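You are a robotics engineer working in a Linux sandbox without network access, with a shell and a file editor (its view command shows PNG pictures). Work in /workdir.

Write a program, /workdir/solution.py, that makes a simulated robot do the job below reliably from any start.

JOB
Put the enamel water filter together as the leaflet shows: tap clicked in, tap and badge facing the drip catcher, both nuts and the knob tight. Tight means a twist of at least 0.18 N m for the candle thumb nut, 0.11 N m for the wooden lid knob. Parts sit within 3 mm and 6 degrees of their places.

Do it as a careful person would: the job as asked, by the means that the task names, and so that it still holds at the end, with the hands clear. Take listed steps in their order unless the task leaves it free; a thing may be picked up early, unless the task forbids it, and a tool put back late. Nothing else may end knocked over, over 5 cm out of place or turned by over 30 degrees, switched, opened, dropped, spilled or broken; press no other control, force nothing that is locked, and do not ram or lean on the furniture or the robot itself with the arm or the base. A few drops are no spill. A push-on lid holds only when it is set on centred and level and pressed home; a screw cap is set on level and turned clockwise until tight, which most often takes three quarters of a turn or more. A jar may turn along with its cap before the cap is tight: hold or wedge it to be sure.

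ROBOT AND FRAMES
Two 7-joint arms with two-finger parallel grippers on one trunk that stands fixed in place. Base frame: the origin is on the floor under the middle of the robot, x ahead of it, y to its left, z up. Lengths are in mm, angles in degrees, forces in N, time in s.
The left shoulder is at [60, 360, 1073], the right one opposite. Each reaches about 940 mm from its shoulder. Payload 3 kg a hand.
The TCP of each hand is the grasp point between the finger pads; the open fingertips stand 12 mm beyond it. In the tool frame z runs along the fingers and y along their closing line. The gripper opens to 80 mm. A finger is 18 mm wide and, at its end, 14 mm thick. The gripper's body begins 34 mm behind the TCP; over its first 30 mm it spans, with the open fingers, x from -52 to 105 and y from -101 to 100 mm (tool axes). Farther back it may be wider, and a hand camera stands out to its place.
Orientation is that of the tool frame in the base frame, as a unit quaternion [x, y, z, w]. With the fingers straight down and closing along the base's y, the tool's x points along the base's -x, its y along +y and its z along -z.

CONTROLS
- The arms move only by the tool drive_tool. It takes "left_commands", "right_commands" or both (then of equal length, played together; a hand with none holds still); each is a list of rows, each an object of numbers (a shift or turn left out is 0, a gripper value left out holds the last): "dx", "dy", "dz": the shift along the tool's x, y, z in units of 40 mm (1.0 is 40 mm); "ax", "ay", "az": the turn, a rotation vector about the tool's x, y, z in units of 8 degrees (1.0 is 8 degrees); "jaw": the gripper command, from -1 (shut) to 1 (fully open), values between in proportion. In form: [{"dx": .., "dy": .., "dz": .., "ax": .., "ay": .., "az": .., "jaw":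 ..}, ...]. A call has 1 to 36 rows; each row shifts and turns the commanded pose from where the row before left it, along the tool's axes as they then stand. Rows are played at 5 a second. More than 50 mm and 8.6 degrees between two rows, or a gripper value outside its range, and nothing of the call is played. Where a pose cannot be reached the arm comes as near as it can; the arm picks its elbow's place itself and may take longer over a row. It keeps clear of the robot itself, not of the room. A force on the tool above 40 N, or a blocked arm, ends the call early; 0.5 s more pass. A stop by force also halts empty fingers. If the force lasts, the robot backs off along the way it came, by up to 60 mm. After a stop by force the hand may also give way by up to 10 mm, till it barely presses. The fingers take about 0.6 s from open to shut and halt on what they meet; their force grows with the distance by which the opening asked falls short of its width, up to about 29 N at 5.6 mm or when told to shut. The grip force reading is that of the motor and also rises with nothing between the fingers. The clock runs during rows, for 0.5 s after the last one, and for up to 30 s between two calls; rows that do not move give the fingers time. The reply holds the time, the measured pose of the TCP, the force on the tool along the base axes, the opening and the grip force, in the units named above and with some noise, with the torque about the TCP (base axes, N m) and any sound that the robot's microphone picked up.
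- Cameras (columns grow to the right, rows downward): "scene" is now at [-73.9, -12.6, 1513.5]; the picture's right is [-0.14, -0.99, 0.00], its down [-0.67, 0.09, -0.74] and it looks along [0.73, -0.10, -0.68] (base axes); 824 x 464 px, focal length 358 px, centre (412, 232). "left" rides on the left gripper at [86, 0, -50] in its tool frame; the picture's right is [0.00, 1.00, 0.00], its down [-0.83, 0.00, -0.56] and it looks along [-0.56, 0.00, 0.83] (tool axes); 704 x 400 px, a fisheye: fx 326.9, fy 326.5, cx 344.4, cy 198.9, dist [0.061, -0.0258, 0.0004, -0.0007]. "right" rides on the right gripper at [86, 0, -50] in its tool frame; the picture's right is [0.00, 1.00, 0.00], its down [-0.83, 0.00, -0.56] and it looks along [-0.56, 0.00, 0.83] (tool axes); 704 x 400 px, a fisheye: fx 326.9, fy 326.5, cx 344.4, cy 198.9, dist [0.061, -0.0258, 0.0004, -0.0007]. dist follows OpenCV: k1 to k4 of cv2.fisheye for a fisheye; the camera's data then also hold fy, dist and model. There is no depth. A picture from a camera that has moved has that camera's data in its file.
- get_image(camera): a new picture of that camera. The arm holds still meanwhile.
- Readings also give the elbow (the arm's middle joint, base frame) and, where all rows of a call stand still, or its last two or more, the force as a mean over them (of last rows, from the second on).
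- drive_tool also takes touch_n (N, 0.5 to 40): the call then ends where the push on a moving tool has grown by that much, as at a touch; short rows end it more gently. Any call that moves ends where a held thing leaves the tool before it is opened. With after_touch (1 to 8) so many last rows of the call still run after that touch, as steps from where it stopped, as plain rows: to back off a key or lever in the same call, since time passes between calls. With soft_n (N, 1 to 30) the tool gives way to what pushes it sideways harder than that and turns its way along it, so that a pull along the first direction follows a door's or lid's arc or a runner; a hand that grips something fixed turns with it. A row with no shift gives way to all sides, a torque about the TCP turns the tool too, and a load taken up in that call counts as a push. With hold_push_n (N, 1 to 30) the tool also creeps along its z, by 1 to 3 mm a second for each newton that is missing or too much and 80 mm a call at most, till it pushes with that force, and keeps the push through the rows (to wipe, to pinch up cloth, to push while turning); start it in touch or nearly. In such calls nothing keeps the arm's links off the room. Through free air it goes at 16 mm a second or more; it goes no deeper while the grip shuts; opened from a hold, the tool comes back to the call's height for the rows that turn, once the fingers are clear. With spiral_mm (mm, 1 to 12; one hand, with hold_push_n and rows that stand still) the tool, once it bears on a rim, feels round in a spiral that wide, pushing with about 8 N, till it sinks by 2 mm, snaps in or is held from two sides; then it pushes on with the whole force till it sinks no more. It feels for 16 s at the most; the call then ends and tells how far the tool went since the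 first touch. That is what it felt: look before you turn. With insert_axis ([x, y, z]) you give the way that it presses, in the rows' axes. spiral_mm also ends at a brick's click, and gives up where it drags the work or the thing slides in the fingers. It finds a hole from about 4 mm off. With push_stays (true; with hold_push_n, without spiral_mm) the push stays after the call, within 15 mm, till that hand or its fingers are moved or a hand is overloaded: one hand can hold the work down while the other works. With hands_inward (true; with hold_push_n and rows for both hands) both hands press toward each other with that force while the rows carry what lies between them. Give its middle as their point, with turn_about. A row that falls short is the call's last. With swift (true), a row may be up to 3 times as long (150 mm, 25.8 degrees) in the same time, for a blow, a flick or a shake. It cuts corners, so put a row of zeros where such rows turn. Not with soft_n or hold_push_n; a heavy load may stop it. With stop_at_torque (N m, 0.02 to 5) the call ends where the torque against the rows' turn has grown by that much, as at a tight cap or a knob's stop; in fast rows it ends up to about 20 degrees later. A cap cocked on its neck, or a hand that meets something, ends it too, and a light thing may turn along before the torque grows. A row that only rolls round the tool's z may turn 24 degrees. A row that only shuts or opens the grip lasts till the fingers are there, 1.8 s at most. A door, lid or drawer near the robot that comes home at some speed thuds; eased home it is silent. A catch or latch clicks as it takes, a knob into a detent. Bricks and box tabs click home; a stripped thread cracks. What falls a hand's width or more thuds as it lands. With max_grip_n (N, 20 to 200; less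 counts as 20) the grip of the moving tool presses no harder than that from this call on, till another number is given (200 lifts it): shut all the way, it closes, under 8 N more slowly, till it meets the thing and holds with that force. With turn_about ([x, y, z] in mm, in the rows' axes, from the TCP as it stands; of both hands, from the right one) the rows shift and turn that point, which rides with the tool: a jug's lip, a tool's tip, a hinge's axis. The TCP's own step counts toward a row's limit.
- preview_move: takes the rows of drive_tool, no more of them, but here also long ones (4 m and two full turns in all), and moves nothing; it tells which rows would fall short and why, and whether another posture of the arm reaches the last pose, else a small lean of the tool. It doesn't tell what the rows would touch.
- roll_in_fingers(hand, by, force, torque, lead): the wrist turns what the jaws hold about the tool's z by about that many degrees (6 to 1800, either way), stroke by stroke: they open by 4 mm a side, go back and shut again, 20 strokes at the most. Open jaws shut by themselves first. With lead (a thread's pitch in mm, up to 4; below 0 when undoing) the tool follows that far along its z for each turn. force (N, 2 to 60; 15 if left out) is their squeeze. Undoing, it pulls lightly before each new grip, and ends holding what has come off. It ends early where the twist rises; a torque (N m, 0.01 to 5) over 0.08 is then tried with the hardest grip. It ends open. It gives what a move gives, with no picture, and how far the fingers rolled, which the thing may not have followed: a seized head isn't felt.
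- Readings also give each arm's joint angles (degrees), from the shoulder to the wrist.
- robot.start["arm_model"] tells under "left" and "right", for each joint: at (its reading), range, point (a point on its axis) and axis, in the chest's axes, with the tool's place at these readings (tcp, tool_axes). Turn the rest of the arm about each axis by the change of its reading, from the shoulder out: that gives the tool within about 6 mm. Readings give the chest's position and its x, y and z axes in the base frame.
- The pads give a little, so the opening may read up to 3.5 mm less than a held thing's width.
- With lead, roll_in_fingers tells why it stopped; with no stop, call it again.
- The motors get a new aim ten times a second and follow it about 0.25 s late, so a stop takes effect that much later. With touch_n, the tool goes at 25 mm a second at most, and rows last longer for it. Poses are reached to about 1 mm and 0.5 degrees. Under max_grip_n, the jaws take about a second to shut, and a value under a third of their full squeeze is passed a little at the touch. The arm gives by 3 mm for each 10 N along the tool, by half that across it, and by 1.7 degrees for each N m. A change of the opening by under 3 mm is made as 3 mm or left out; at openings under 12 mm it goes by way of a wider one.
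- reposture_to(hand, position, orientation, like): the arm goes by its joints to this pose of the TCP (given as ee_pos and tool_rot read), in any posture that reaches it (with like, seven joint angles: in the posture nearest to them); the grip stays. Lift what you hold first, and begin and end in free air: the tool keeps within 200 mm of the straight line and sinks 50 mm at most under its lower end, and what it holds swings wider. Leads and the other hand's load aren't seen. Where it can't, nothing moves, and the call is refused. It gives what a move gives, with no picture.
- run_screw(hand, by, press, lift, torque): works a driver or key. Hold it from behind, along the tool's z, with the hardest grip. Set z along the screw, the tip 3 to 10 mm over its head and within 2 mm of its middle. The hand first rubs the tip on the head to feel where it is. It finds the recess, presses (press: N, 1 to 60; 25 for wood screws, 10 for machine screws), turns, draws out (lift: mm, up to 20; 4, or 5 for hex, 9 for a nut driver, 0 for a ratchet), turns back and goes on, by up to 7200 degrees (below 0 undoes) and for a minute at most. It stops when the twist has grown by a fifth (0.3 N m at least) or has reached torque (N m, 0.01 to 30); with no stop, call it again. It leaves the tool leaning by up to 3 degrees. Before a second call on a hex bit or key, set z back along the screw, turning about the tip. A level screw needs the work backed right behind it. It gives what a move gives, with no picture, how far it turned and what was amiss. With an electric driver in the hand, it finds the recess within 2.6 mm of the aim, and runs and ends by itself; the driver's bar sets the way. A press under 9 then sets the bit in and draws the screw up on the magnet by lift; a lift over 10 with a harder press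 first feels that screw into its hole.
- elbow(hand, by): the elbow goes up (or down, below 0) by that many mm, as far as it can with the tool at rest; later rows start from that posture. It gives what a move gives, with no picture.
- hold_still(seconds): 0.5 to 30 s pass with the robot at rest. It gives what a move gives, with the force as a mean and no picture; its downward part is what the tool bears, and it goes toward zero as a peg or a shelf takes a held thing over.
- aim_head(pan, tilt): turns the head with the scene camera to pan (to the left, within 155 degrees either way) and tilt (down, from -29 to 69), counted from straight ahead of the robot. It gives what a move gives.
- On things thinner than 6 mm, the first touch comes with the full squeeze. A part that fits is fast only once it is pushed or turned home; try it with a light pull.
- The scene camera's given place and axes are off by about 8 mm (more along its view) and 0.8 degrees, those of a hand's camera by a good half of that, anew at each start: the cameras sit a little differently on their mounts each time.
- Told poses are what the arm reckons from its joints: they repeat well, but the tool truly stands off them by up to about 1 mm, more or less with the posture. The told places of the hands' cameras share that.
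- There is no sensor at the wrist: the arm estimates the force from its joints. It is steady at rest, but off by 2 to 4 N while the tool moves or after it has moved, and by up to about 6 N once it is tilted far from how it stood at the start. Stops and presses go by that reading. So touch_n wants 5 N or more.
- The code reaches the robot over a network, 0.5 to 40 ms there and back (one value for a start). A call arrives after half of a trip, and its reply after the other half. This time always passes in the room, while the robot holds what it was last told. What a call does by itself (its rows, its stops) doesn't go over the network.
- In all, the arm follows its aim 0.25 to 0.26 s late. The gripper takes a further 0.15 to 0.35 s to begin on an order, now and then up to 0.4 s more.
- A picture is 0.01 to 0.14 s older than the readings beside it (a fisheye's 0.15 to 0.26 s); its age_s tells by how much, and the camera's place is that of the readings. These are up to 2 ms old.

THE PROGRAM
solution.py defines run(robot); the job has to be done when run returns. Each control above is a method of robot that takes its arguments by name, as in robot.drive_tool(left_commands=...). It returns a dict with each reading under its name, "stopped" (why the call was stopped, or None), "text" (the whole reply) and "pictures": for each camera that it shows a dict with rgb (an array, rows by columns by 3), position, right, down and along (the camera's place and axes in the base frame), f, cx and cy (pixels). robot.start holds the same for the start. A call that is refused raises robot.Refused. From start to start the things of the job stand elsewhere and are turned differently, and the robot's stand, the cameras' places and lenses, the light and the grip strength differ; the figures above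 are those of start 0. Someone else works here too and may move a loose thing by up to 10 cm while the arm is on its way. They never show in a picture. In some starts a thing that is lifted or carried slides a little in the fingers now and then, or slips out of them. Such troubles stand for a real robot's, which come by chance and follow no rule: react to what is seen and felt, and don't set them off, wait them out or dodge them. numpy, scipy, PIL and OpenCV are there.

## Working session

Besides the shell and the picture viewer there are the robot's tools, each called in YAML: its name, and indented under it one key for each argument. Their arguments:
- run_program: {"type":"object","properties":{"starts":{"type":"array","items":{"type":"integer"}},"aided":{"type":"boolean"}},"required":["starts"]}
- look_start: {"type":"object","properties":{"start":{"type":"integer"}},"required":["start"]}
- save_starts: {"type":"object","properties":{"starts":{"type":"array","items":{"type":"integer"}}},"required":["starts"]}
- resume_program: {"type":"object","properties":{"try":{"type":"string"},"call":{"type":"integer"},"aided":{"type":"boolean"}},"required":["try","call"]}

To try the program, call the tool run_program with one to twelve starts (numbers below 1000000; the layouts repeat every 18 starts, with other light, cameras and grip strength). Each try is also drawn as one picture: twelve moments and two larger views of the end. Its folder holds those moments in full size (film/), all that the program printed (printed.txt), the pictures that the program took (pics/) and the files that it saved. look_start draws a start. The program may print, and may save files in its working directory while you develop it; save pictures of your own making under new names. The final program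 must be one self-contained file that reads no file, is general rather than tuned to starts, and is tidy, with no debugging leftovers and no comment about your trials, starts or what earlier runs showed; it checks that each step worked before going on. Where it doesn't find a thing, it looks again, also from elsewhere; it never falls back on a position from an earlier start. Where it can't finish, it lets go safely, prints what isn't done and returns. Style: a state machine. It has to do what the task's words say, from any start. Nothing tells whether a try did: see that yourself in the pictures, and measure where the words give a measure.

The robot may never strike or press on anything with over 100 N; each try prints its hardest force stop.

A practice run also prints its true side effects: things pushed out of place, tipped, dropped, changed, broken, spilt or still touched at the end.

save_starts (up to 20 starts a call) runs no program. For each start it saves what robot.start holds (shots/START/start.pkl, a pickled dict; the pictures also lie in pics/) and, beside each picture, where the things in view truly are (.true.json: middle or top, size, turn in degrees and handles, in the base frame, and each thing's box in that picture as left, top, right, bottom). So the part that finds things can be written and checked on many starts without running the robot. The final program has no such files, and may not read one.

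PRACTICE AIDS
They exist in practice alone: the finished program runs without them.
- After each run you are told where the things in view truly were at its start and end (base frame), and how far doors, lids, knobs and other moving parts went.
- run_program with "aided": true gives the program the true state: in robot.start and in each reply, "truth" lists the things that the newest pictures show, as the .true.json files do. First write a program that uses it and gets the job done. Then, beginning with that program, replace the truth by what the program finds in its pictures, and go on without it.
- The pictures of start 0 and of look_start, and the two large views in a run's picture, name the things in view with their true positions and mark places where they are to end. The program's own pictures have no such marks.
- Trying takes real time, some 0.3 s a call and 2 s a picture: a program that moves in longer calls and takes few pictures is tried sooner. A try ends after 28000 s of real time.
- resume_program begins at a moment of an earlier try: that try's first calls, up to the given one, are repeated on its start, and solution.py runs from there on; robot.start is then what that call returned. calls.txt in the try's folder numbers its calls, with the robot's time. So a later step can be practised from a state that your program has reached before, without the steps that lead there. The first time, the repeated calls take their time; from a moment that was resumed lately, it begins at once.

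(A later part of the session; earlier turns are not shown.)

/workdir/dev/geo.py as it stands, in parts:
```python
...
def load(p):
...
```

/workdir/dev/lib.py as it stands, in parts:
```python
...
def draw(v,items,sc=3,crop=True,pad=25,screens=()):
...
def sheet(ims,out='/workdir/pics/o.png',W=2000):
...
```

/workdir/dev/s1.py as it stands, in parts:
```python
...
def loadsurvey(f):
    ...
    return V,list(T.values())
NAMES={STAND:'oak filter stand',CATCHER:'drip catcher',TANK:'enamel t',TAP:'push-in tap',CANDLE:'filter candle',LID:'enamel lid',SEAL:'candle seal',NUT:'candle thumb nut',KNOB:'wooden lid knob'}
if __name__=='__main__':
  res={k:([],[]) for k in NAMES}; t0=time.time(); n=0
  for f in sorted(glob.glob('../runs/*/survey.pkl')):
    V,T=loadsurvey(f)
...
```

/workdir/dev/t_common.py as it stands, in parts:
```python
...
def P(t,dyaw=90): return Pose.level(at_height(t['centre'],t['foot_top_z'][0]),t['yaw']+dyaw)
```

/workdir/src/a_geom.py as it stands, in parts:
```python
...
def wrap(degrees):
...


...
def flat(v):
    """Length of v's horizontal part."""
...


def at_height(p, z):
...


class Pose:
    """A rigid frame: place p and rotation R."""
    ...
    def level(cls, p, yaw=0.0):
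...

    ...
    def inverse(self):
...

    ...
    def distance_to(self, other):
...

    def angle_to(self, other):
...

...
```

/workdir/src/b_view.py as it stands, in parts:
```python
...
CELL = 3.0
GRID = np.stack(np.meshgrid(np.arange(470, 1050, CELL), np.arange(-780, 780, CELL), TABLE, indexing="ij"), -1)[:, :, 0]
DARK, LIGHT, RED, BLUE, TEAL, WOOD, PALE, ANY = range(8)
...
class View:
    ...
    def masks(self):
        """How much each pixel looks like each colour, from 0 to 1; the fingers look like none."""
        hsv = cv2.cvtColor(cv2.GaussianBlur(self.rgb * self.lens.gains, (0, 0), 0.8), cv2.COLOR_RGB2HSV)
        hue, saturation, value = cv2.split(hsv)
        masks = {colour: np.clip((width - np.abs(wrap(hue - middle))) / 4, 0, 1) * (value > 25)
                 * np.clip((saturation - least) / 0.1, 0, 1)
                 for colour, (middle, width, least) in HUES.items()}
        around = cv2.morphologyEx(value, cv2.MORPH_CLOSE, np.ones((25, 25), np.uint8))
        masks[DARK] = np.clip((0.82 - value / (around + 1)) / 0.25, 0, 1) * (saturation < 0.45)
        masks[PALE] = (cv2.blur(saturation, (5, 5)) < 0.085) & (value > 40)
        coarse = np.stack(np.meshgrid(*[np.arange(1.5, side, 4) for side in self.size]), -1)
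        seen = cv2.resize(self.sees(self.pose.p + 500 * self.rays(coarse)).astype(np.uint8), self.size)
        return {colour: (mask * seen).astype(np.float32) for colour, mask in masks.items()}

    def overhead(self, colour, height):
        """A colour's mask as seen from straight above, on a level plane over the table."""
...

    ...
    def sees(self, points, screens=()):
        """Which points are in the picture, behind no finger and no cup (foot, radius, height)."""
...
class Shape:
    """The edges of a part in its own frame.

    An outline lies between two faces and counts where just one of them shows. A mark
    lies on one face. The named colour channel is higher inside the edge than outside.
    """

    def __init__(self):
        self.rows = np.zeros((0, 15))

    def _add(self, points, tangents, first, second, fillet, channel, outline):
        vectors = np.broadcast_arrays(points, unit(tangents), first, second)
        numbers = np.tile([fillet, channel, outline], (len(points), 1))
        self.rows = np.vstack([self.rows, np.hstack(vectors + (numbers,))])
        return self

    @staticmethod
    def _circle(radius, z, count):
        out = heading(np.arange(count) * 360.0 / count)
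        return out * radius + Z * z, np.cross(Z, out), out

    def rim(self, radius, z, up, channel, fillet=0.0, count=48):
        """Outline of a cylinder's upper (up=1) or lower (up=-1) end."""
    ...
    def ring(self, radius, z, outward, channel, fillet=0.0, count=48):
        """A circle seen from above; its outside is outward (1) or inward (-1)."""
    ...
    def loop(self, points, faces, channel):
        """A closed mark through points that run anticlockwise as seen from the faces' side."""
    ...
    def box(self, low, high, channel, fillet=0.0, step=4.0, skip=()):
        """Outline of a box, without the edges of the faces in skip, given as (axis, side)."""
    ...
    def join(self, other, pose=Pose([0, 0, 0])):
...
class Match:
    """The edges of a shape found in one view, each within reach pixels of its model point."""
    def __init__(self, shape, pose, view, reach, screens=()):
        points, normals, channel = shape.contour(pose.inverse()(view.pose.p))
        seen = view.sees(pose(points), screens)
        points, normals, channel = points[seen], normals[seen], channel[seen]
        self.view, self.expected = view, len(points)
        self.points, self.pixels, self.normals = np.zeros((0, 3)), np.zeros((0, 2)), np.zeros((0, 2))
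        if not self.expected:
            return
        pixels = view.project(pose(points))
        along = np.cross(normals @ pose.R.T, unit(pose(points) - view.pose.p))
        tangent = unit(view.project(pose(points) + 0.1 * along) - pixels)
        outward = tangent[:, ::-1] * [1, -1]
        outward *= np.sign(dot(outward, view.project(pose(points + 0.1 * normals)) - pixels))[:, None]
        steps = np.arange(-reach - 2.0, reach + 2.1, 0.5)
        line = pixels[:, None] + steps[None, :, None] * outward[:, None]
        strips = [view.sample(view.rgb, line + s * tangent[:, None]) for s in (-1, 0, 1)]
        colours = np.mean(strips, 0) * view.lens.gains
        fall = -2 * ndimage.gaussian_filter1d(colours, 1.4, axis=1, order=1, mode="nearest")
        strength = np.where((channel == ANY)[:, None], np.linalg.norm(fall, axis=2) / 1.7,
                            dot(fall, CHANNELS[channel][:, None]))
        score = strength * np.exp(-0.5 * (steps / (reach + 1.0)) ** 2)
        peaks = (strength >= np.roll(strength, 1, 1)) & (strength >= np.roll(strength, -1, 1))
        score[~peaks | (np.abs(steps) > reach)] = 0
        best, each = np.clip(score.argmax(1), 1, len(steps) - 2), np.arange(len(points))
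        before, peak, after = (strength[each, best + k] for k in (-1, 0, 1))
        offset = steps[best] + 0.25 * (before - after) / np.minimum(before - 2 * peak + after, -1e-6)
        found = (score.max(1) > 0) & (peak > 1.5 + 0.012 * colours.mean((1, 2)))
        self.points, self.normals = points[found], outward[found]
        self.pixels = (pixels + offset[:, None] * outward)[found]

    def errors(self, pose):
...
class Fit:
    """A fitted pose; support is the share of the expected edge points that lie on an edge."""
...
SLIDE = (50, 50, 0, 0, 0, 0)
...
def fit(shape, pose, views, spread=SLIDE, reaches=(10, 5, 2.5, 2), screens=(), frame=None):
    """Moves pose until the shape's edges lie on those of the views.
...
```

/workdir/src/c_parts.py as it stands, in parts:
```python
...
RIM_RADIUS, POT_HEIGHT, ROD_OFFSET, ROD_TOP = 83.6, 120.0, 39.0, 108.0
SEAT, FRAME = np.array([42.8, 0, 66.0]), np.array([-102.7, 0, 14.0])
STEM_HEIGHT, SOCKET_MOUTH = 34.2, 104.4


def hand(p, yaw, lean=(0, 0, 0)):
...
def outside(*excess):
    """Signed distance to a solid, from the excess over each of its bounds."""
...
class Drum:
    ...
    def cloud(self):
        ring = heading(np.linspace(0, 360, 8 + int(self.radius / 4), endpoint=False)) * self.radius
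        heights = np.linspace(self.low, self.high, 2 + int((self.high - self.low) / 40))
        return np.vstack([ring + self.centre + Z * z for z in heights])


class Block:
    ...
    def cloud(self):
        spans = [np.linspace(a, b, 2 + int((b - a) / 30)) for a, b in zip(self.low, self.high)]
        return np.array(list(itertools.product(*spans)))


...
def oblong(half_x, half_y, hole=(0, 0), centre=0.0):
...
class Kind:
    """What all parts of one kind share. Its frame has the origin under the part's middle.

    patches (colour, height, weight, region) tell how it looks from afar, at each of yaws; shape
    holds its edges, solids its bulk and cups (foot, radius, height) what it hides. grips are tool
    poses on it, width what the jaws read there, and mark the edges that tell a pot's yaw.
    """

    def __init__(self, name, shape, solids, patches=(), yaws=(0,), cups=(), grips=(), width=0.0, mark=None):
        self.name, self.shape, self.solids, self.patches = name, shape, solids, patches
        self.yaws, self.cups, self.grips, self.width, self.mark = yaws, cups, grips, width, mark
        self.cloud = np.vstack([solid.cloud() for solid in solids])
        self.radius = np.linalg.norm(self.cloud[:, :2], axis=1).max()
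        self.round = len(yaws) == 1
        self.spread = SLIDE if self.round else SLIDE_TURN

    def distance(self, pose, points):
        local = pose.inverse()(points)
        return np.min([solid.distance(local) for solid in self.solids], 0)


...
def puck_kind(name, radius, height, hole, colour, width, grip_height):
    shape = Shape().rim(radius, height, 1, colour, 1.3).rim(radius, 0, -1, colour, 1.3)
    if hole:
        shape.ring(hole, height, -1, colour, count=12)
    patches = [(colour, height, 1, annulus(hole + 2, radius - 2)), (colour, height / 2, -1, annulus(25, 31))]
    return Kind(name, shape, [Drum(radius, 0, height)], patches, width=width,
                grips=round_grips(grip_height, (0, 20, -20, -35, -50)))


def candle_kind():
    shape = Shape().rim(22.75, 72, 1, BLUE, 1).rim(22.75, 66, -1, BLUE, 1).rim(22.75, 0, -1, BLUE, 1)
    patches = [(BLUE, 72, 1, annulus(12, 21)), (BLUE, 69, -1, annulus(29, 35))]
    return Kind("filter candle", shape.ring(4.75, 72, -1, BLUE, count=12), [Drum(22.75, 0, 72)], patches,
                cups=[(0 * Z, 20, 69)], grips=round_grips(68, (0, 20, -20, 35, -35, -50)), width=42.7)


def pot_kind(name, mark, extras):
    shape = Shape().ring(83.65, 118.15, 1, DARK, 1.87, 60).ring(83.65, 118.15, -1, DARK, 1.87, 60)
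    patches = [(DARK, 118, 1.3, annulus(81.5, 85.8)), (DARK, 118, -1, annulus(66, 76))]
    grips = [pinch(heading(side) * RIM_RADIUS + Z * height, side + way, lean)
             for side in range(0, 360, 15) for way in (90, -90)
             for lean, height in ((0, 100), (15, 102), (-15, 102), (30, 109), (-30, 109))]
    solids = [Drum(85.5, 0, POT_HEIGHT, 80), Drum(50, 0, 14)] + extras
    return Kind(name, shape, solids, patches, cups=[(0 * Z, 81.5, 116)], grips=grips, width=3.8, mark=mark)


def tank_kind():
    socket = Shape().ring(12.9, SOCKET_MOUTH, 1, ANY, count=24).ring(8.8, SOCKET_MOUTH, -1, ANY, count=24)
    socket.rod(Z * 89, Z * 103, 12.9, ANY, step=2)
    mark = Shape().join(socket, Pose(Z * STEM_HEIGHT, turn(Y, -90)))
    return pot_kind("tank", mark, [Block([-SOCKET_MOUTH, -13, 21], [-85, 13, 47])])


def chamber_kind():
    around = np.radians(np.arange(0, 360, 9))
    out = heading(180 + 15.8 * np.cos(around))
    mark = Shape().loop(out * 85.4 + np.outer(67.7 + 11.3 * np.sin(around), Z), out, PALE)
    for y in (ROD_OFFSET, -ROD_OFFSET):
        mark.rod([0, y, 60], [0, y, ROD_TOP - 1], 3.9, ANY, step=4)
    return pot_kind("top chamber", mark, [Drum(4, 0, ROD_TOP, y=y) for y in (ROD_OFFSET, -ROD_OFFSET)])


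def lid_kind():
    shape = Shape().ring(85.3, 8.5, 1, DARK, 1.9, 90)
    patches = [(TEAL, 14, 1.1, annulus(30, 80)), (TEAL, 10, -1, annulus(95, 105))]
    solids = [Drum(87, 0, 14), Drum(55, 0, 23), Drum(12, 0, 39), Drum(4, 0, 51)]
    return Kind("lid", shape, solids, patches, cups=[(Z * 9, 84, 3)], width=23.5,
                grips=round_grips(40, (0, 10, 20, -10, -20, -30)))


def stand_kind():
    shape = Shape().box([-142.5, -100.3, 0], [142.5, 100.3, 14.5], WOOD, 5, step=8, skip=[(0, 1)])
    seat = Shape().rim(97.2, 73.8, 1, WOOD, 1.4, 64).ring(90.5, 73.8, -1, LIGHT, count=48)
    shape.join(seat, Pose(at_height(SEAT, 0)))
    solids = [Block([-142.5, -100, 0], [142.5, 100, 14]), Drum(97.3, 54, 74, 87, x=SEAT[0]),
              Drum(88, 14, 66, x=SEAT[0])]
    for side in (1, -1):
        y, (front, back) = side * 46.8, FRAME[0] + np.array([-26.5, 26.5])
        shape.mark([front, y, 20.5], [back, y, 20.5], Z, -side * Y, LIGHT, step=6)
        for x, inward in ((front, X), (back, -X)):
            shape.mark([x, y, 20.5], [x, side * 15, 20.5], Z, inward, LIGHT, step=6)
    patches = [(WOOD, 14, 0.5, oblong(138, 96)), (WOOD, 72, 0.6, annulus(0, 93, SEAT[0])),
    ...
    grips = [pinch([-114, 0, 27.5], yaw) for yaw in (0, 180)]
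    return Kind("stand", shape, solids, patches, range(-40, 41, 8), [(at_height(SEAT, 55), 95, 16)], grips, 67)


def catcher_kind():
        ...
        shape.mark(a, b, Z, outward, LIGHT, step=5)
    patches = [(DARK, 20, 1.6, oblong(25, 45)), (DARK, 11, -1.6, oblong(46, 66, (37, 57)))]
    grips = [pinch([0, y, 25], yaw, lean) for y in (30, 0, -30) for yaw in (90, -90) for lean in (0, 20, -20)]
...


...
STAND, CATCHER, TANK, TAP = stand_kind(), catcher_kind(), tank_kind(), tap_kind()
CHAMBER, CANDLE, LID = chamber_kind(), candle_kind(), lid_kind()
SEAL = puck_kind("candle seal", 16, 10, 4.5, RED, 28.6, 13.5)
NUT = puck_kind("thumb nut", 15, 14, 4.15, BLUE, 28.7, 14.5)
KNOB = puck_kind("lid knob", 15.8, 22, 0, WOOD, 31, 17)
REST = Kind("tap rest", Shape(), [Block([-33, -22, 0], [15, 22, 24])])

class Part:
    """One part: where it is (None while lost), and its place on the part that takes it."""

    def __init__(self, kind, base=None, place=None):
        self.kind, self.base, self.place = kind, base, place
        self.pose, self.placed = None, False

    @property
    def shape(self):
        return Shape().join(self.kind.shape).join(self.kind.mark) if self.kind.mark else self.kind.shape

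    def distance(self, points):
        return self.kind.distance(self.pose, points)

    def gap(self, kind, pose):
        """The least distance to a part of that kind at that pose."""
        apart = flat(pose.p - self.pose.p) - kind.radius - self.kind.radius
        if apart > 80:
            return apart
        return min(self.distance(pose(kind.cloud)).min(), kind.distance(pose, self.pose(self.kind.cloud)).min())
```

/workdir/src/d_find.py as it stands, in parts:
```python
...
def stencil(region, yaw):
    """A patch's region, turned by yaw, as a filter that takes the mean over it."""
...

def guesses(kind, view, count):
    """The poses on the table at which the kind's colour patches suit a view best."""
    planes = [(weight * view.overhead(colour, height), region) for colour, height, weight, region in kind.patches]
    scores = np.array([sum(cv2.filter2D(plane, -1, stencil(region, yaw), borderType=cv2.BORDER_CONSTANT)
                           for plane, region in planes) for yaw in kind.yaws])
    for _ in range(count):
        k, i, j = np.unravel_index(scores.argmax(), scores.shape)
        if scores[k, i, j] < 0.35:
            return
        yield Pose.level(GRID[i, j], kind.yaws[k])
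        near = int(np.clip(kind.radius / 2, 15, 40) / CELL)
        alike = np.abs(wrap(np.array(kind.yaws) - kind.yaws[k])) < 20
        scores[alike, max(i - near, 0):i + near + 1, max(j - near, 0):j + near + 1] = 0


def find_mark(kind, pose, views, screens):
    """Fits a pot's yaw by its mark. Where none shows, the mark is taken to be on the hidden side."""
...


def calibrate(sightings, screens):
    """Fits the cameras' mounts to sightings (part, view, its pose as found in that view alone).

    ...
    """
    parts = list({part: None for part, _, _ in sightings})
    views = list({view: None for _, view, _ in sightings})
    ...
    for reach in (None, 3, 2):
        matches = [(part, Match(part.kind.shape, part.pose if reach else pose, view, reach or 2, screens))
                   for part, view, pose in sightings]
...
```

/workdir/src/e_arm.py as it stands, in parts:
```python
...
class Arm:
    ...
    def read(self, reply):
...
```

```bash
cd /workdir; python3 - <<'EOF'
p='src/b_view.py'; s=open(p).read()
s=s.replace('''    lies on one face. The named colour channel is higher inside the edge than outside.
    """

    def __init__(self):
        self.rows = np.zeros((0, 15))
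''','''    lies on one face. The named colour channel is higher inside the edge than outside.
    cups (foot, radius, height) are the part's upright round walls, which hide what is behind them.
    """

    def __init__(self, *cups):
        self.rows, self.cups = np.zeros((0, 15)), cups

    def screens(self, pose):
        return [(pose(foot), radius, height) for foot, radius, height in self.cups]
''')
s=s.replace("seen = view.sees(pose(points), screens)\n","seen = view.sees(pose(points), [*screens, *shape.screens(pose)])\n")
open(p,'w').write(s)
p='src/c_parts.py'; s=open(p).read()
s=s.replace('''        return np.vstack([ring + self.centre + Z * z for z in heights])
''','''        core = Z * heights.mean() + X * max(self.bore + self.radius, 0) / 2
        return np.vstack([ring + Z * z for z in heights] + [core]) + self.centre
''')
s=s.replace('''        return np.array(list(itertools.product(*spans)))
''','''        return np.array([*itertools.product(*spans), (self.low + self.high) / 2])
''')
s=s.replace('''    holds its edges, solids its bulk and cups (foot, radius, height) what it hides. grips are tool
    poses on it, width what the jaws read there, and mark the edges that tell a pot's yaw.''','''    holds its edges and solids its bulk. grips are tool poses on it, width what the jaws read
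    there, and mark the edges that tell a pot's yaw.''')
s=s.replace("yaws=(0,), cups=(), grips","yaws=(0,), grips").replace("self.yaws, self.cups, self.grips, self.width, self.mark = yaws, cups, grips, width, mark","self.yaws, self.grips, self.width, self.mark = yaws, grips, width, mark")
s=s.replace('''    shape = Shape().rim(22.75, 72, 1, BLUE, 1).rim(22.75, 66, -1, BLUE, 1).rim(22.75, 0, -1, BLUE, 1)
''','''    shape = Shape((0 * Z, 21, 69)).rim(22.75, 72, 1, BLUE, 1).rim(22.75, 66, -1, BLUE, 1).rim(22.75, 0, -1, BLUE, 1)
''').replace("cups=[(0 * Z, 20, 69)], grips","grips")
s=s.replace("shape = Shape().ring(83.65, 118.15, 1,","shape = Shape(POT_WALL).ring(83.65, 118.15, 1,").replace("patches, cups=[(0 * Z, 81.5, 116)], grips","patches, grips")
s=s.replace("mark = Shape().join(socket","mark = Shape(POT_WALL).join(socket").replace("mark = Shape().loop(","mark = Shape(POT_WALL).loop(")
s=s.replace("shape = Shape().ring(85.3, 8.5","shape = Shape((Z * 9, 84, 3)).ring(85.3, 8.5").replace("patches, cups=[(Z * 9, 84, 3)], width","patches, width")
s=s.replace('''    shape = Shape().box([-142.5, -100.3, 0], [142.5, 100.3, 14.5], WOOD, 5, step=8, skip=[(0, 1)])
''','''    shape = Shape((at_height(SEAT, 55), 95, 16))
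    shape.box([-142.5, -100.3, 0], [142.5, 100.3, 14.5], WOOD, 5, step=8, skip=[(0, 1)])
''').replace("range(-40, 41, 8), [(at_height(SEAT, 55), 95, 16)], grips, 67)","range(-40, 41, 8), grips, 67)")
s=s.replace("STEM_HEIGHT, SOCKET_MOUTH = 34.2, 104.4\n","STEM_HEIGHT, SOCKET_MOUTH = 34.2, 104.4\nPOT_WALL = (0 * Z, 83.0, 116.0)\n")
old=s[s.index('class Part:'):]
new='''class Part:
    """One part: where it is (None while lost), and its place on the part that takes it.

    Once it is placed, it follows that part.
    """

    def __init__(self, kind, base=None, place=None):
        self.kind, self.base, self.place = kind, base, place
        self.placed, self._pose = False, None

    @property
    def pose(self):
        return self.base.pose @ self._pose if self.placed else self._pose

    @pose.setter
    def pose(self, pose):
        self._pose = self.base.pose.inverse() @ pose if self.placed else pose

    def set(self, pose, placed):
        self.placed = placed
        self.pose = pose

    @property
    def goal(self):
        return self.base.pose @ self.place

    def distance(self, points):
        return self.kind.distance(self.pose, points)

    def gap(self, kind, pose):
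        """The least distance to a part of that kind at that pose."""
        apart = flat(pose.p - self.pose.p) - kind.radius - self.kind.radius
        if apart > 80:
            return apart
        return min(self.distance(pose(kind.cloud)).min(), kind.distance(pose, self.pose(self.kind.cloud)).min())
'''
s=s.replace(old,new)
open(p,'w').write(s)
p='src/d_find.py'; s=open(p).read()
old=s[s.index('def guesses'):s.index('def find_mark')]
new='''def guesses(kind, view, count):
    """The poses on the table at which the kind's colour patches suit a view best."""
    planes = [(weight * view.overhead(colour, height), region) for colour, height, weight, region in kind.patches]
    scores = np.array([sum(cv2.filter2D(plane, -1, stencil(region, yaw), borderType=cv2.BORDER_CONSTANT)
                           for plane, region in planes) for yaw in kind.yaws])
    for _ in range(count):
        k, i, j = np.unravel_index(scores.argmax(), scores.shape)
        if scores[k, i, j] < 0.35:
            return
        yield Pose.level(GRID[i, j], kind.yaws[k])
        near = int(np.clip(kind.radius / 2, 15, 40) / CELL)
        alike = np.abs(wrap(np.array(kind.yaws) - kind.yaws[k])) < 20
        scores[alike, max(i - near, 0):i + near + 1, max(j - near, 0):j + near + 1] = 0


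'''
s=s.replace(old,new)
old=s[s.index('def calibrate'):s.index('    parts = list({part')]
new='''def landmarks(views):
    """Sightings (part, view, its pose in that view alone) of the plainest parts, each seen often."""
    sightings = []
    for kind in (TANK, CANDLE, SEAL, NUT, KNOB):
        seen = {}
        for view in views:
            for guess in guesses(kind, view, 3):
                found = fit(kind.shape, guess, [view], reaches=(7, 4, 2))
                if found.support > 0.7 and found.hits >= 20:
                    part = next((p for p in seen if p.pose.distance_to(found.pose) < 28), None) or Part(kind)
                    part.pose = part.pose or found.pose
                    seen.setdefault(part, {})[view] = found.pose
        sightings += [(part, *item) for part in seen if len(seen[part]) >= 3 for item in seen[part].items()]
    return sightings


def calibrate(sightings):
    """Fits the cameras' mounts to the sightings.

    Each view may also be off a little by itself, as the told poses of an arm are.
    """
'''
s=s.replace(old,new).replace("view, reach or 2, screens))","view, reach or 2))")
s+='''

class Scene:
    """All parts as they were last seen, and where the table is bare."""

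    def __init__(self):
        self.stand, self.rest = Part(STAND), Part(REST)
        self.catcher, self.tank = Part(CATCHER, self.stand, Pose(FRAME)), Part(TANK, self.stand, Pose(SEAT))
        self.tap = Part(TAP, self.tank, Pose([-118.3, 0, 0]))
        self.chamber = Part(CHAMBER, self.tank, Pose(Z * 110))
        self.seals, self.candles, self.nuts = (
            [Part(kind, self.chamber, Pose([0, y, z])) for y in (ROD_OFFSET, -ROD_OFFSET)]
            for kind, z in ((SEAL, 14), (CANDLE, 24), (NUT, 96)))
        self.lid = Part(LID, self.chamber, Pose(Z * 113))
        self.knob = Part(KNOB, self.lid, Pose(Z * 40))
        self.parts = [self.tank, self.chamber, self.stand, self.lid, *self.candles, self.knob,
                      *self.nuts, *self.seals, self.catcher, self.tap]
        self.bare = np.zeros(GRID.shape[:2], bool)

    def known(self, *but):
        return [part for part in (*self.parts, self.rest) if part.pose and part not in but]

    def screens(self, *but):
        return [screen for part in self.known(*but) for screen in part.kind.shape.screens(part.pose)]

    def search(self, part, views):
        """The best fit of the part anywhere on the table where no other part is, or None."""
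        kind, others, screens = part.kind, self.known(part, self.rest), self.screens(part)

        def free(pose):
            return all(other.gap(kind, pose) > -4 for other in others)

        tried, fits = [], []
        for guess in itertools.chain(*[guesses(kind, view, 4) for view in views]):
            if free(guess) and not any(guess.distance_to(t) < 8 and guess.angle_to(t) < 10 for t in tried):
                tried.append(guess)
                fits.append(fit(kind.shape, guess, views, kind.spread, (8, 4, 2), screens))
        return max((f for f in fits if f.good and free(f.pose)), key=lambda f: f.merit, default=None)
'''
open(p,'w').write(s)
EOF
cat > dev/s2.py <<'EOF'
from s1 import *
files=sorted(glob.glob('../runs/*/survey.pkl'))
if len(sys.argv)>1: files=[f for f in files if f.split('start')[1].split('/')[0] in sys.argv[1:]]
for f in files:
    V,T=loadsurvey(f); t0=time.time()
    S=landmarks(V); calibrate(S); t1=time.time()
    sc=Scene(); out=[]
    for part in sc.parts:
        r=sc.search(part,V); kind=part.kind
        if r is None: out.append(kind.name+' MISSING'); continue
        part.pose=r.pose
        d,t=min((flat(r.pose.p-t['centre']),i) for i,t in enumerate(T) if t['name'].startswith(NAMES.get(kind,'enamel t'))); t=T[t]
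        dy=0 if kind.round else wrap((r.pose.yaw-t['yaw']-90)*(2 if kind is CATCHER else 1))/(2 if kind is CATCHER else 1)
        out.append('%s %.1f%s/%d'%(kind.name.split()[-1][:4],d,'' if kind.round else '@%.0f'%dy,r.support*100))
    print(f[8:20],len(S),'%.0f+%.0fs'%(t1-t0,time.time()-t1),' '.join(out))
    pickle.dump((V,T,[p.pose for p in sc.parts]),open(f.replace('survey','cal'),'wb')) if 0 else None
EOF
cd dev; OMP_NUM_THREADS=1 python3 s2.py
```

```text
030_start15/ 37 2+16s tank 1.1/94 cham 0.8/84 stan 1.4@-0/84 lid 3.0/66 cand 1.2/94 cand 1.8/96 knob 2.0/100 nut 1.9/98 nut 1.9/97 seal 1.5/86 seal 1.1/97 catc 1.2@0/91 tap 1.5@-0/79
031_start0/s 34 2+13s tank 0.5/94 cham 0.7/87 stan 0.6@0/89 lid 2.4/85 cand 1.3/96 cand 1.5/93 knob 0.7/100 nut 1.4/97 nut 1.4/95 seal 0.5/94 seal 0.8/88 catc 0.6@-0/91 tap 1.1@-2/76
031_start10/ 34 2+11s tank 1.7/91 cham 1.2/74 stan 1.5@0/84 lid MISSING cand 0.5/95 cand 0.9/97 knob 0.8/95 nut 1.1/98 nut 0.8/100 seal 0.5/93 seal 0.5/90 catc 1.3@-2/64 tap MISSING
031_start16/ 30 1+11s tank 0.8/94 cham 1.0/91 stan 0.2@-0/86 lid 0.9/86 cand 1.7/96 cand 1.9/94 knob 1.4/93 nut 1.6/92 nut 1.1/90 seal 1.7/90 seal 1.1/89 drip catcher MISSING tap 2.6@-0/78
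031_start17/ 29 2+13s tank 2.3/93 top chamber MISSING stan 1.7@-0/72 lid MISSING cand 1.5/89 cand 1.7/94 knob 0.4/100 nut 1.6/94 nut 1.2/99 seal 1.6/83 seal 2.0/90 catc 1.7@-0/61 tap 1.7@-4/65
031_start2/s 45 1+15s tank 0.1/93 cham 1.1/88 stan 0.4@0/88 lid 1.1/88 cand 0.9/96 cand 1.1/95 knob 0.9/99 nut 1.0/91 nut 0.9/95 seal 1.2/97 seal 1.0/98 catc 0.4@-0/94 tap 0.4@0/81
031_start6/s 38 2+14s tank 1.6/90 cham 0.8/91 stan 0.6@-0/86 lid 2.8/76 cand 1.1/97 cand 0.8/94 knob 1.1/99 nut 0.7/99 nut 1.1/97 seal 0.8/92 seal 0.8/89 catc 1.2@-0/90 tap 0.6@1/76
032_start19/ 38 2+13s tank 0.9/91 cham 0.5/85 stan 0.3@0/82 lid 1.6/81 cand 1.4/92 cand 1.1/88 knob 0.8/100 nut 0.9/93 nut 0.9/98 seal 0.8/84 seal 0.6/90 catc 0.9@-1/93 tap 1.7@-1/79
032_start21/ 37 2+12s tank 0.9/89 cham 1.4/92 stan 0.8@-0/81 lid 1.4/88 cand 1.2/95 cand 0.7/94 knob 0.9/96 nut 1.6/85 nut 1.4/100 seal 1.1/88 seal 1.1/87 catc 0.7@-0/92 tap 1.4@0/80
032_start22/ 28 1+13s tank 1.5/90 cham 0.5/91 stan 0.8@-0/86 lid 0.7/66 cand 0.2/94 cand 0.4/93 knob 0.7/100 nut 0.6/100 nut 0.8/96 seal 0.5/94 seal 0.2/86 catc 8.6@0/70 tap 0.7@-3/62
032_start23/ 43 2+12s tank 1.0/94 cham 0.9/89 stan 0.8@0/88 lid 0.7/88 cand 0.6/92 cand 1.5/97 knob 1.3/100 nut 0.4/91 nut 0.5/99 seal 1.3/93 seal 1.0/74 catc 1.7@-1/71 tap 2.3@0/80
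032_start25/ 32 2+14s tank 0.5/93 top chamber MISSING stan 0.5@0/77 lid 0.7/60 cand 0.7/96 cand 0.4/90 knob 1.1/93 nut 0.8/98 nut 0.7/91 seal 0.3/95 seal 0.4/94 drip catcher MISSING tap 1.8@2/67
032_start26/ 30 2+13s tank 0.7/94 cham 0.6/89 stan 0.7@0/86 lid 1.1/83 cand 1.1/95 cand 0.8/92 knob 0.2/96 nut 0.5/96 nut 1.6/93 seal 0.7/91 seal 0.8/91 catc 2.9@5/61 tap 1.5@-1/76
032_start27/ 39 2+13s tank 0.6/94 cham 1.8/89 stan 0.6@-0/85 lid 1.4/75 cand 0.6/93 cand 0.6/96 knob 0.9/100 nut 0.5/91 nut 0.7/98 seal 0.6/85 seal 0.9/89 catc 0.6@-0/81 tap 1.4@-0/73
032_start29/ 38 2+14s tank 1.0/91 cham 0.5/80 stan 0.6@-0/83 lid 0.8/76 cand 1.2/96 cand 1.0/95 knob 0.8/98 nut 0.6/99 nut 0.7/97 seal 1.2/86 seal 1.1/97 catc 1.0@0/77 tap 1.1@-0/71
032_start30/ 37 2+13s tank 2.0/89 cham 1.6/84 stan 0.2@-0/83 lid 2.2/83 cand 0.5/93 cand 0.3/90 knob 0.6/91 nut 0.2/96 nut 0.5/94 seal 0.7/80 seal 0.9/83 catc 1.5@0/92 tap 2.2@5/70
032_start31/ 40 1+12s tank 0.5/96 cham 1.2/90 stan 1.0@0/87 lid 2.7/86 cand 0.9/94 cand 0.6/93 knob 0.7/100 nut 0.7/92 nut 0.6/93 seal 0.1/97 seal 1.0/95 catc 16.5@0/62 tap 0.7@-0/75
032_start32/ 32 2+13s tank 2.5/87 cham 3.3/66 stan 3.3@0/70 lid 3.5/69 cand 2.4/93 cand 2.3/90 knob 2.2/96 nut 2.1/98 nut 1.9/98 seal 1.2/98 seal 2.2/93 catc 1.9@1/62 tap MISSING
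```

```bash
cd /workdir/dev; cat > cal.py <<'EOF'
from s1 import *
def calibrated(n):
    f=[f for f in glob.glob('../runs/*_start%s/survey.pkl'%n)][0]; c=f.replace('survey','cal')
    V,T=loadsurvey(f)
    if os.path.exists(c):
        for v,(m,p,R) in zip(V,pickle.load(open(c,'rb'))): v.lens.mount=m; v.told=Pose(p,R)
    else:
        calibrate(landmarks(V)); pickle.dump([(v.lens.mount,v.told.p,v.told.R) for v in V],open(c,'wb'))
    return V,T
def TP(T,name): return [Pose.level(at_height(t['centre'],730),t['yaw']+90) for t in T if t['name'].startswith(name)]
ALL=[15,0,10,16,17,2,6,19,21,22,23,25,26,27,29,30,31,32]
EOF
cat > v3.py <<'EOF'
from cal import *
ims=[]
for n,kind,name in ((17,CHAMBER,'enamel top'),(25,CHAMBER,'enamel top'),(10,LID,'enamel lid'),(17,LID,'enamel lid'),(25,CATCHER,'drip'),(16,CATCHER,'drip'),(31,CATCHER,'drip'),(10,TAP,'push'),(32,TAP,'push')):
    V,T=calibrated(n); P=TP(T,name)[0]
    if kind is TAP: P=P@Pose([0,0,0])
    r=fit(kind.shape,P,V,kind.spread,(4,2)); print(n,kind.name,r.pose.p-P.p,r.support,[(lambda f:(f.hits,f.expected))(Fit(r.pose,[Match(kind.shape,r.pose,v,2)])) for v in V])
    print('   ',[min([round(g.distance_to(P)) for g in guesses(kind,v,4)],default=None) for v in V])
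    for v in sorted(V,key=lambda v:-Match(kind.shape,r.pose,v,2).expected/v.pose.distance_to(P))[:3]:
        ims.append(draw(v,[(kind.shape,r.pose)],sc=2 if kind.radius>80 else 3,pad=12))
sheet(ims,W=1900)
EOF
python3 v3.py
```

```text
17 top chamber [ 2.05 -1.1   0.  ] 0.9344827586206896 [(44, 46), (0, 0), (0, 0), (115, 120), (56, 78), (113, 120), (94, 96), (120, 120)]
    [522, 516, 531, 4, 4, 3, 4, 3]
25 top chamber [-0.08 -0.53  0.  ] 0.9252971137521222 [(44, 46), (0, 0), (0, 0), (114, 120), (66, 90), (104, 114), (99, 99), (119, 120)]
    [490, 484, 493, 4, 3, 1, 1, 2]
10 lid [0.2  0.92 0.  ] 0.5833333333333334 [(70, 90), (20, 90), (50, 90), (71, 90), (1, 18), (0, 0), (0, 0), (61, 90)]
    [4, 5, 9, 3, 223, 752, 714, 10]
17 lid [2.37 2.22 0.  ] 0.4373259052924791 [(48, 90), (16, 59), (29, 66), (50, 90), (0, 0), (0, 0), (0, 0), (19, 54)]
    [3, 11, 2, 6, 244, 738, 723, 233]
25 drip catcher [ 0.45 -0.51  0.  ] 0.6981981981981982 [(100, 120), (62, 120), (29, 120), (108, 120), (26, 26), (40, 40), (0, 0), (100, 120)]
    [17, 13, 10, 362, 315, 53, 567, 30]
16 drip catcher [0.05 1.52 0.  ] 0.9133064516129032 [(114, 120), (13, 16), (0, 0), (120, 120), (104, 120), (0, 0), (0, 0), (102, 120)]
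    [20, 404, 603, 635, 39, 203, 733, 13]
31 drip catcher [-0.17  1.22  0.  ] 0.9270833333333334 [(109, 120), (47, 65), (117, 120), (118, 120), (30, 31), (0, 0), (0, 0), (113, 120)]
    [16, 32, 494, 428, 256, 120, 591, 17]
10 tap [1.06 0.49 0.  ] 0.5851063829787234 [(55, 74), (32, 80), (23, 74), (47, 74), (0, 0), (0, 0), (0, 0), (63, 74)]
    [3, 6, 7, 419, 303, 282, 418, 4]
32 tap [-0.86  0.82  0.  ] 0.5730994152046783 [(57, 74), (16, 80), (18, 38), (57, 74), (0, 0), (0, 0), (0, 0), (52, 74)]
    [462, 10, 6, 8, 302, 303, 460, 4]
```

View /workdir/pics/o.png

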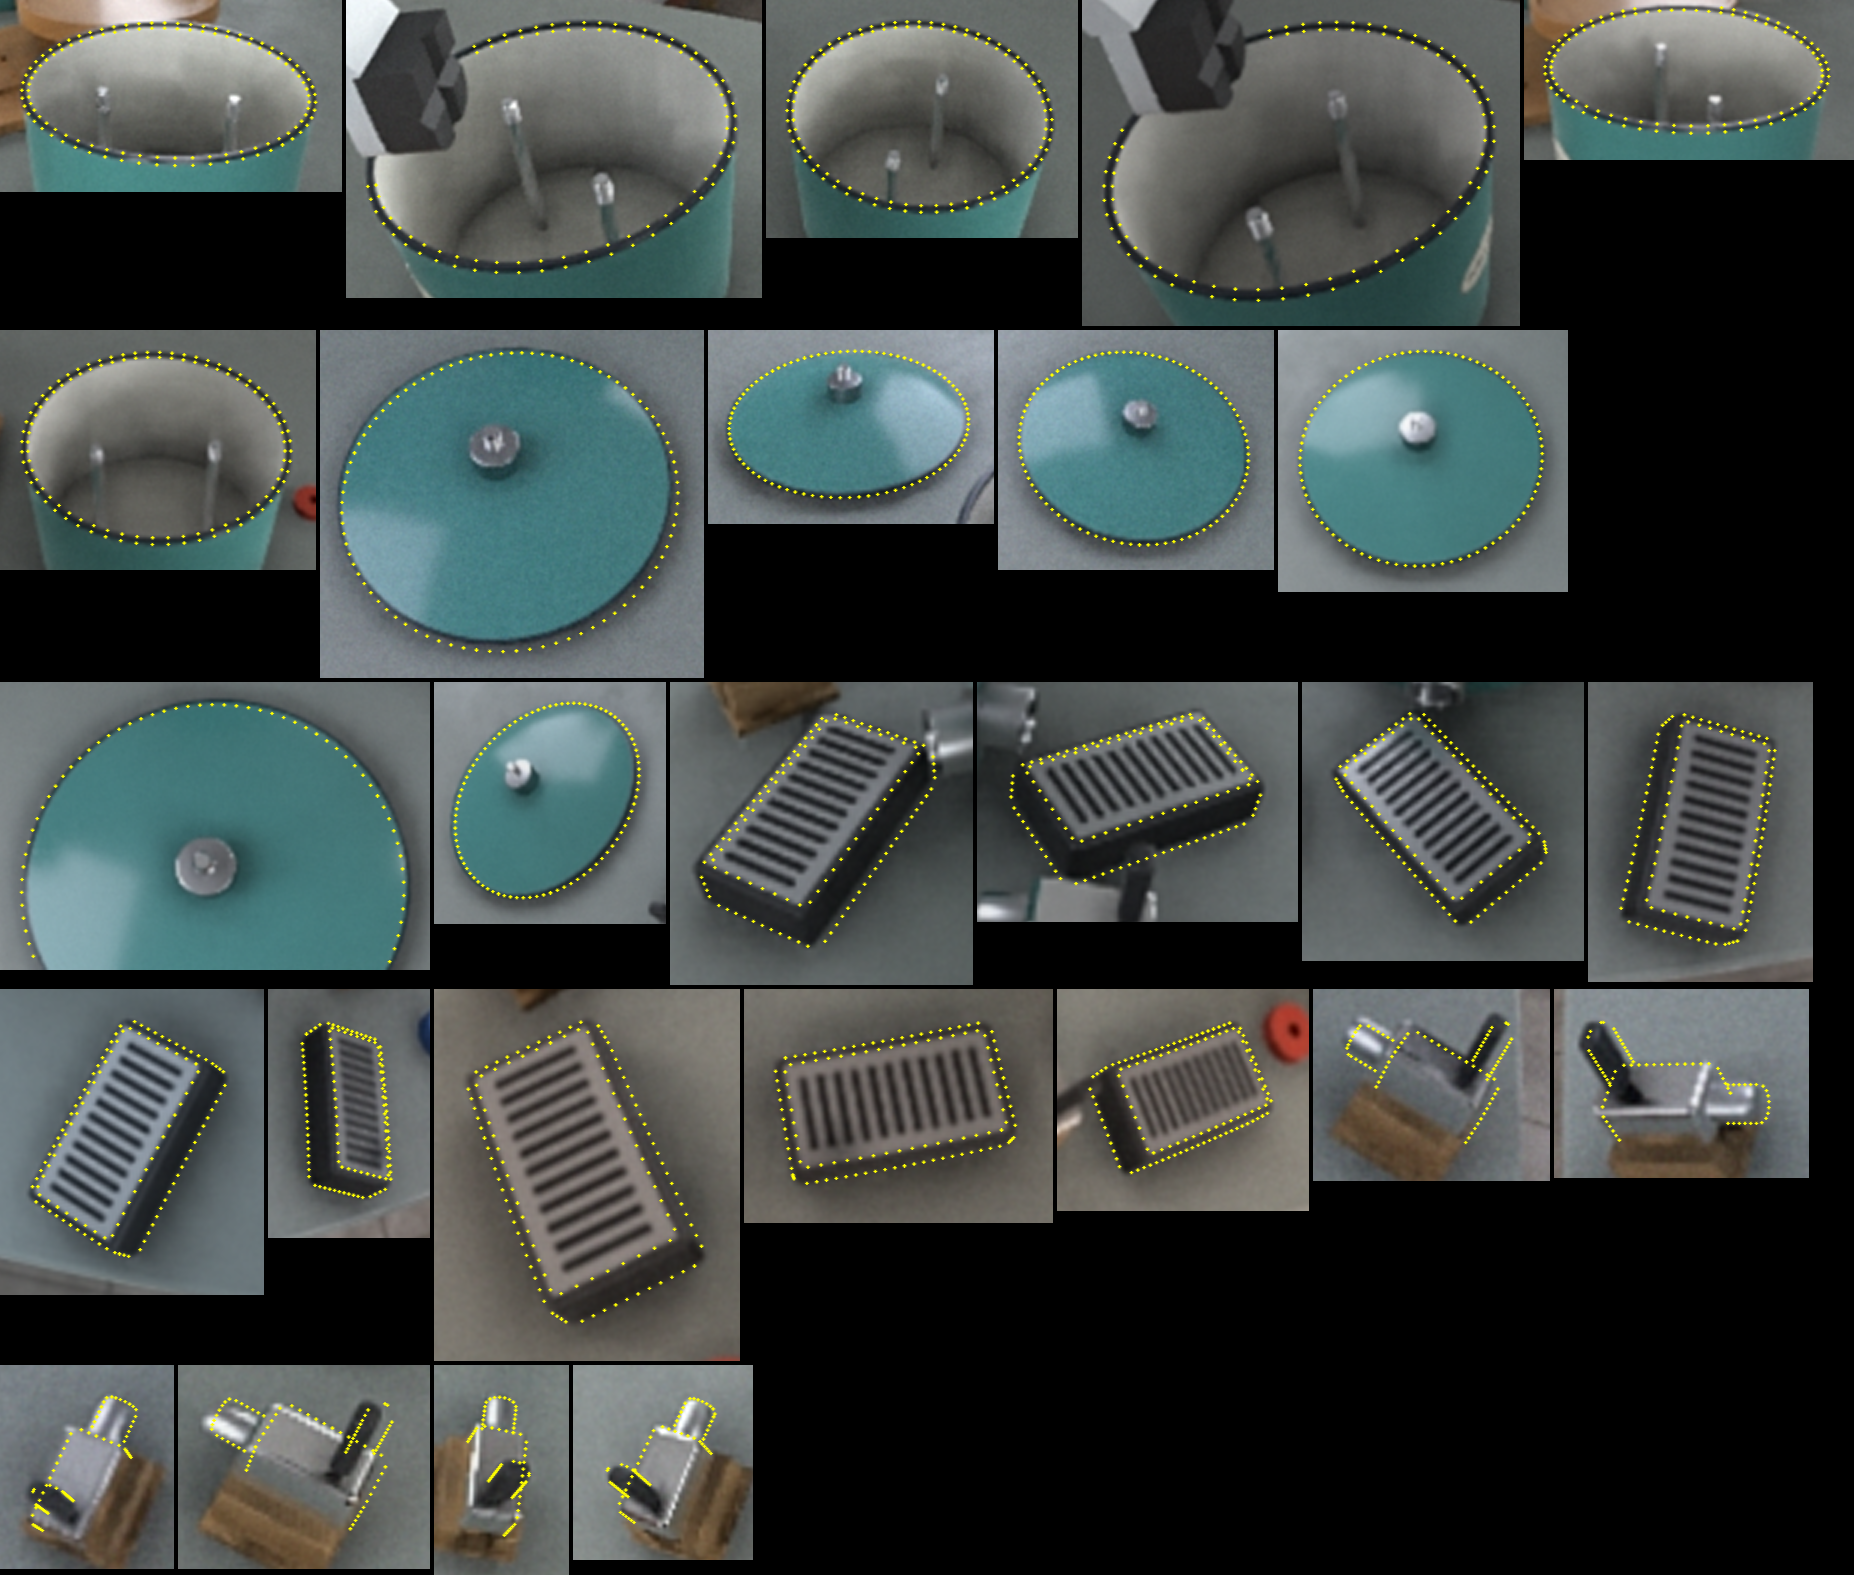

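```bash
cd /workdir/dev; cat > v4.py <<'EOF'
from cal import *
D=[(calibrated(n)) for n in (2,21,23,26,19)]
for ch,name in ((TEAL,'teal'),(DARK,'dark')):
  for z in (8.5,10,11.5,13):
    row=[]
    for r0 in (82,83,84,85,86,87):
        sh=Shape().ring(r0,z,1,ch,0,90); s=[]
        for V,T in D:
            P=TP(T,'enamel lid')[0]; f=fit(sh,P,V[:4],SLIDE,(4,2)); 
            e=np.concatenate([Match(sh,f.pose,v,2.5).errors(f.pose) for v in V[:4]])
            s.append((f.support,np.sqrt(np.mean(e**2)),flat(f.pose.p-P.p)))
        row.append('%.2f/%.2f/%.1f'%tuple(np.mean(s,0)))
    print(name,z,row)
EOF
python3 v4.py
```

```text
teal 8.5 ['0.39/1.39/3.0', '0.47/1.31/2.0', '0.72/0.95/1.1', '0.90/0.53/1.0', '0.90/0.51/1.2', '0.70/0.98/2.0']
teal 10 ['0.44/1.35/3.5', '0.59/1.16/2.4', '0.82/0.76/1.3', '0.92/0.33/0.9', '0.91/0.60/0.9', '0.57/1.20/1.6']
teal 11.5 ['0.48/1.34/3.2', '0.66/1.04/2.6', '0.86/0.69/1.5', '0.89/0.53/1.2', '0.78/0.91/1.0', '0.46/1.37/1.5']
teal 13 ['0.51/1.23/3.3', '0.66/1.06/2.7', '0.78/0.85/2.1', '0.75/0.90/2.0', '0.60/1.12/2.2', '0.37/1.42/2.1']
dark 8.5 ['0.27/1.32/6.2', '0.27/1.39/5.2', '0.26/1.45/4.8', '0.37/1.49/3.5', '0.46/1.37/2.1', '0.69/1.01/1.3']
dark 10 ['0.28/1.30/5.6', '0.29/1.38/4.7', '0.25/1.55/3.7', '0.36/1.49/3.2', '0.50/1.29/1.9', '0.71/0.97/1.2']
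dark 11.5 ['0.30/1.20/4.4', '0.31/1.30/3.5', '0.34/1.38/2.5', '0.43/1.46/2.8', '0.55/1.28/1.8', '0.68/1.04/1.5']
dark 13 ['0.33/1.14/3.1', '0.35/1.20/2.5', '0.41/1.18/2.1', '0.49/1.28/2.5', '0.56/1.18/2.0', '0.61/1.17/2.6']
```

```bash
cd /workdir; python3 - <<'EOF'
p='src/b_view.py'; s=open(p).read()
s=s.replace('''        masks[DARK] = np.clip((0.82 - value / (around + 1)) / 0.25, 0, 1) * (saturation < 0.45)
''','''        dark = np.clip((0.82 - value / (around + 1)) / 0.25, 0, 1) * (saturation < 0.45)
        masks[DARK] = cv2.morphologyEx(dark, cv2.MORPH_CLOSE, np.ones((7, 7), np.uint8))
''')
open(p,'w').write(s)
p='src/c_parts.py'; s=open(p).read()
s=s.replace("ring(85.3, 8.5, 1, DARK, 1.9, 90)","ring(85.2, 10, 1, TEAL, count=90)")
s=s.replace("[(DARK, 20, 1.6, oblong(25, 45)), (DARK, 11, -1.6, oblong(46, 66, (37, 57)))]","[(DARK, 11, 1.2, oblong(28, 48)), (DARK, 11, -1.2, oblong(46, 66, (37, 57)))]")
open(p,'w').write(s)
p='src/d_find.py'; s=open(p).read()
s=s.replace('''    for kind in (TANK, CANDLE, SEAL, NUT, KNOB):''','''    for kind in (TANK, LID, STAND, CANDLE, SEAL, NUT, KNOB):''')
s=s.replace('''fit(kind.shape, guess, [view], reaches=(7, 4, 2))''','''fit(kind.shape, guess, [view], kind.spread, (8, 6, 4, 2))''').replace("found.support > 0.7 and found.hits >= 20","found.good and found.hits >= 20")
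open(p,'w').write(s)
EOF
rm runs/*/cal.pkl; cd dev; OMP_NUM_THREADS=1 python3 s2.py
```

```text
030_start15/ 37 4+13s tank 1.1/94 cham 0.8/84 stan 1.4@-0/84 lid 2.9/92 cand 1.2/94 cand 1.8/96 knob 2.0/100 nut 1.9/98 nut 1.9/97 seal 1.5/86 seal 1.1/97 catc 1.2@0/91 tap 1.5@-0/79
031_start0/s 42 5+14s tank 0.6/95 cham 0.7/88 stan 0.4@0/90 lid 1.6/99 cand 1.3/96 cand 1.5/93 knob 0.7/100 nut 1.3/98 nut 1.4/95 seal 0.3/93 seal 0.8/88 catc 0.5@-0/91 tap 0.8@1/75
031_start10/ 42 4+13s tank 0.6/91 cham 1.3/91 stan 1.3@0/82 lid 1.1/99 cand 0.5/94 cand 1.0/97 knob 0.9/93 nut 1.3/97 nut 0.5/100 seal 0.8/93 seal 0.6/90 catc 1.0@0/91 tap 2.3@-1/77
031_start16/ 39 5+13s tank 1.0/93 cham 1.1/91 stan 0.1@-0/86 lid 1.0/98 cand 1.8/96 cand 2.0/94 knob 1.3/94 nut 1.5/92 nut 1.1/90 seal 1.7/90 seal 1.1/89 catc 1.5@-1/90 tap 2.7@-0/77
031_start17/ 32 4+14s tank 2.0/93 cham 0.7/90 stan 0.6@-0/82 lid 1.0/99 cand 1.8/92 cand 1.6/94 knob 0.7/100 nut 1.5/94 nut 1.3/99 seal 1.0/87 seal 2.3/90 catc 0.1@0/89 tap 1.8@-5/68
031_start2/s 53 5+14s tank 0.2/93 cham 1.3/87 stan 0.4@0/88 lid 1.6/96 cand 1.0/96 cand 0.9/95 knob 0.8/100 nut 0.8/92 nut 1.1/96 seal 1.2/98 seal 1.1/97 catc 0.6@-0/95 tap 0.5@1/80
031_start6/s 49 4+13s tank 1.5/91 cham 0.8/91 stan 0.6@-0/88 lid 2.8/99 cand 1.2/97 cand 1.1/94 knob 1.3/99 nut 0.8/99 nut 1.2/97 seal 1.0/92 seal 0.9/89 catc 1.7@-0/92 tap 1.2@1/75
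032_start19/ 45 5+14s tank 0.7/91 cham 0.4/85 stan 0.4@0/82 lid 0.7/97 cand 1.1/92 cand 0.8/89 knob 0.6/100 nut 0.7/93 nut 0.6/98 seal 0.5/84 seal 0.4/91 catc 0.5@-0/93 tap 1.2@-1/80
032_start21/ 47 4+13s tank 1.3/93 cham 1.6/86 stan 0.2@0/86 lid 2.4/84 cand 0.7/95 cand 0.5/94 knob 0.7/95 nut 0.8/85 nut 1.4/100 seal 1.4/89 seal 0.8/87 catc 0.6@-0/85 tap 1.4@-0/70
032_start22/ 37 4+12s tank 0.5/91 cham 0.4/91 stan 0.4@-0/88 lid 0.5/100 cand 0.2/94 cand 0.7/92 knob 1.3/100 nut 0.4/100 nut 1.1/96 seal 0.5/94 seal 0.6/87 catc 0.1@0/94 tap 1.2@-3/68
032_start23/ 49 4+13s tank 1.0/95 cham 1.0/89 stan 0.9@0/88 lid 1.1/96 cand 0.6/92 cand 1.6/97 knob 1.2/100 nut 0.5/92 nut 0.5/99 seal 1.4/92 seal 0.9/75 catc 1.3@0/96 tap 2.6@-0/80
032_start25/ 39 4+14s tank 0.5/93 cham 0.3/78 stan 0.8@0/84 lid 1.7/88 cand 0.9/95 cand 0.8/93 knob 1.3/93 nut 1.2/98 nut 1.0/91 seal 0.7/96 seal 0.4/95 catc 0.6@-0/81 tap 1.2@-2/76
032_start26/ 39 5+14s tank 0.7/93 cham 0.8/89 stan 0.6@0/86 lid 1.2/98 cand 1.1/95 cand 0.7/92 knob 0.1/96 nut 0.3/96 nut 1.4/94 seal 0.7/91 seal 0.8/92 catc 0.7@-0/97 tap 1.4@-1/79
032_start27/ 45 5+14s tank 0.6/93 cham 1.8/89 stan 0.6@-0/85 lid 1.2/99 cand 0.6/93 cand 0.6/96 knob 0.9/100 nut 0.5/91 nut 0.5/98 seal 0.5/84 seal 0.9/89 catc 0.6@0/88 tap 1.6@-0/72
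032_start29/ 48 5+14s tank 0.9/89 cham 0.6/90 stan 0.6@-0/88 lid 1.2/97 cand 0.9/96 cand 1.1/96 knob 0.5/98 nut 0.5/99 nut 0.5/97 seal 1.2/98 seal 0.8/86 catc 1.3@-0/87 tap 2.0@-1/77
032_start30/ 46 4+13s tank 1.8/91 cham 1.4/84 stan 0.6@-0/84 lid 1.5/97 cand 0.3/93 cand 0.4/91 knob 0.7/90 nut 0.5/95 nut 0.6/94 seal 0.4/80 seal 0.9/82 catc 1.2@0/92 tap 2.1@0/84
032_start31/ 42 4+13s tank 0.5/96 cham 1.0/91 stan 1.1@0/86 lid 1.8/98 cand 1.0/94 cand 0.8/93 knob 0.8/100 nut 0.8/92 nut 0.7/94 seal 0.3/97 seal 1.0/95 catc 1.3@0/92 tap 0.9@-0/76
032_start32/ 35 4+12s tank 2.3/95 cham 1.3/78 stan 2.2@0/76 lid 1.8/98 cand 1.7/94 cand 2.4/92 knob 1.8/97 nut 2.2/99 nut 2.7/98 seal 1.9/98 seal 2.7/93 catc 0.7@1/87 tap 0.3@-2/74
```

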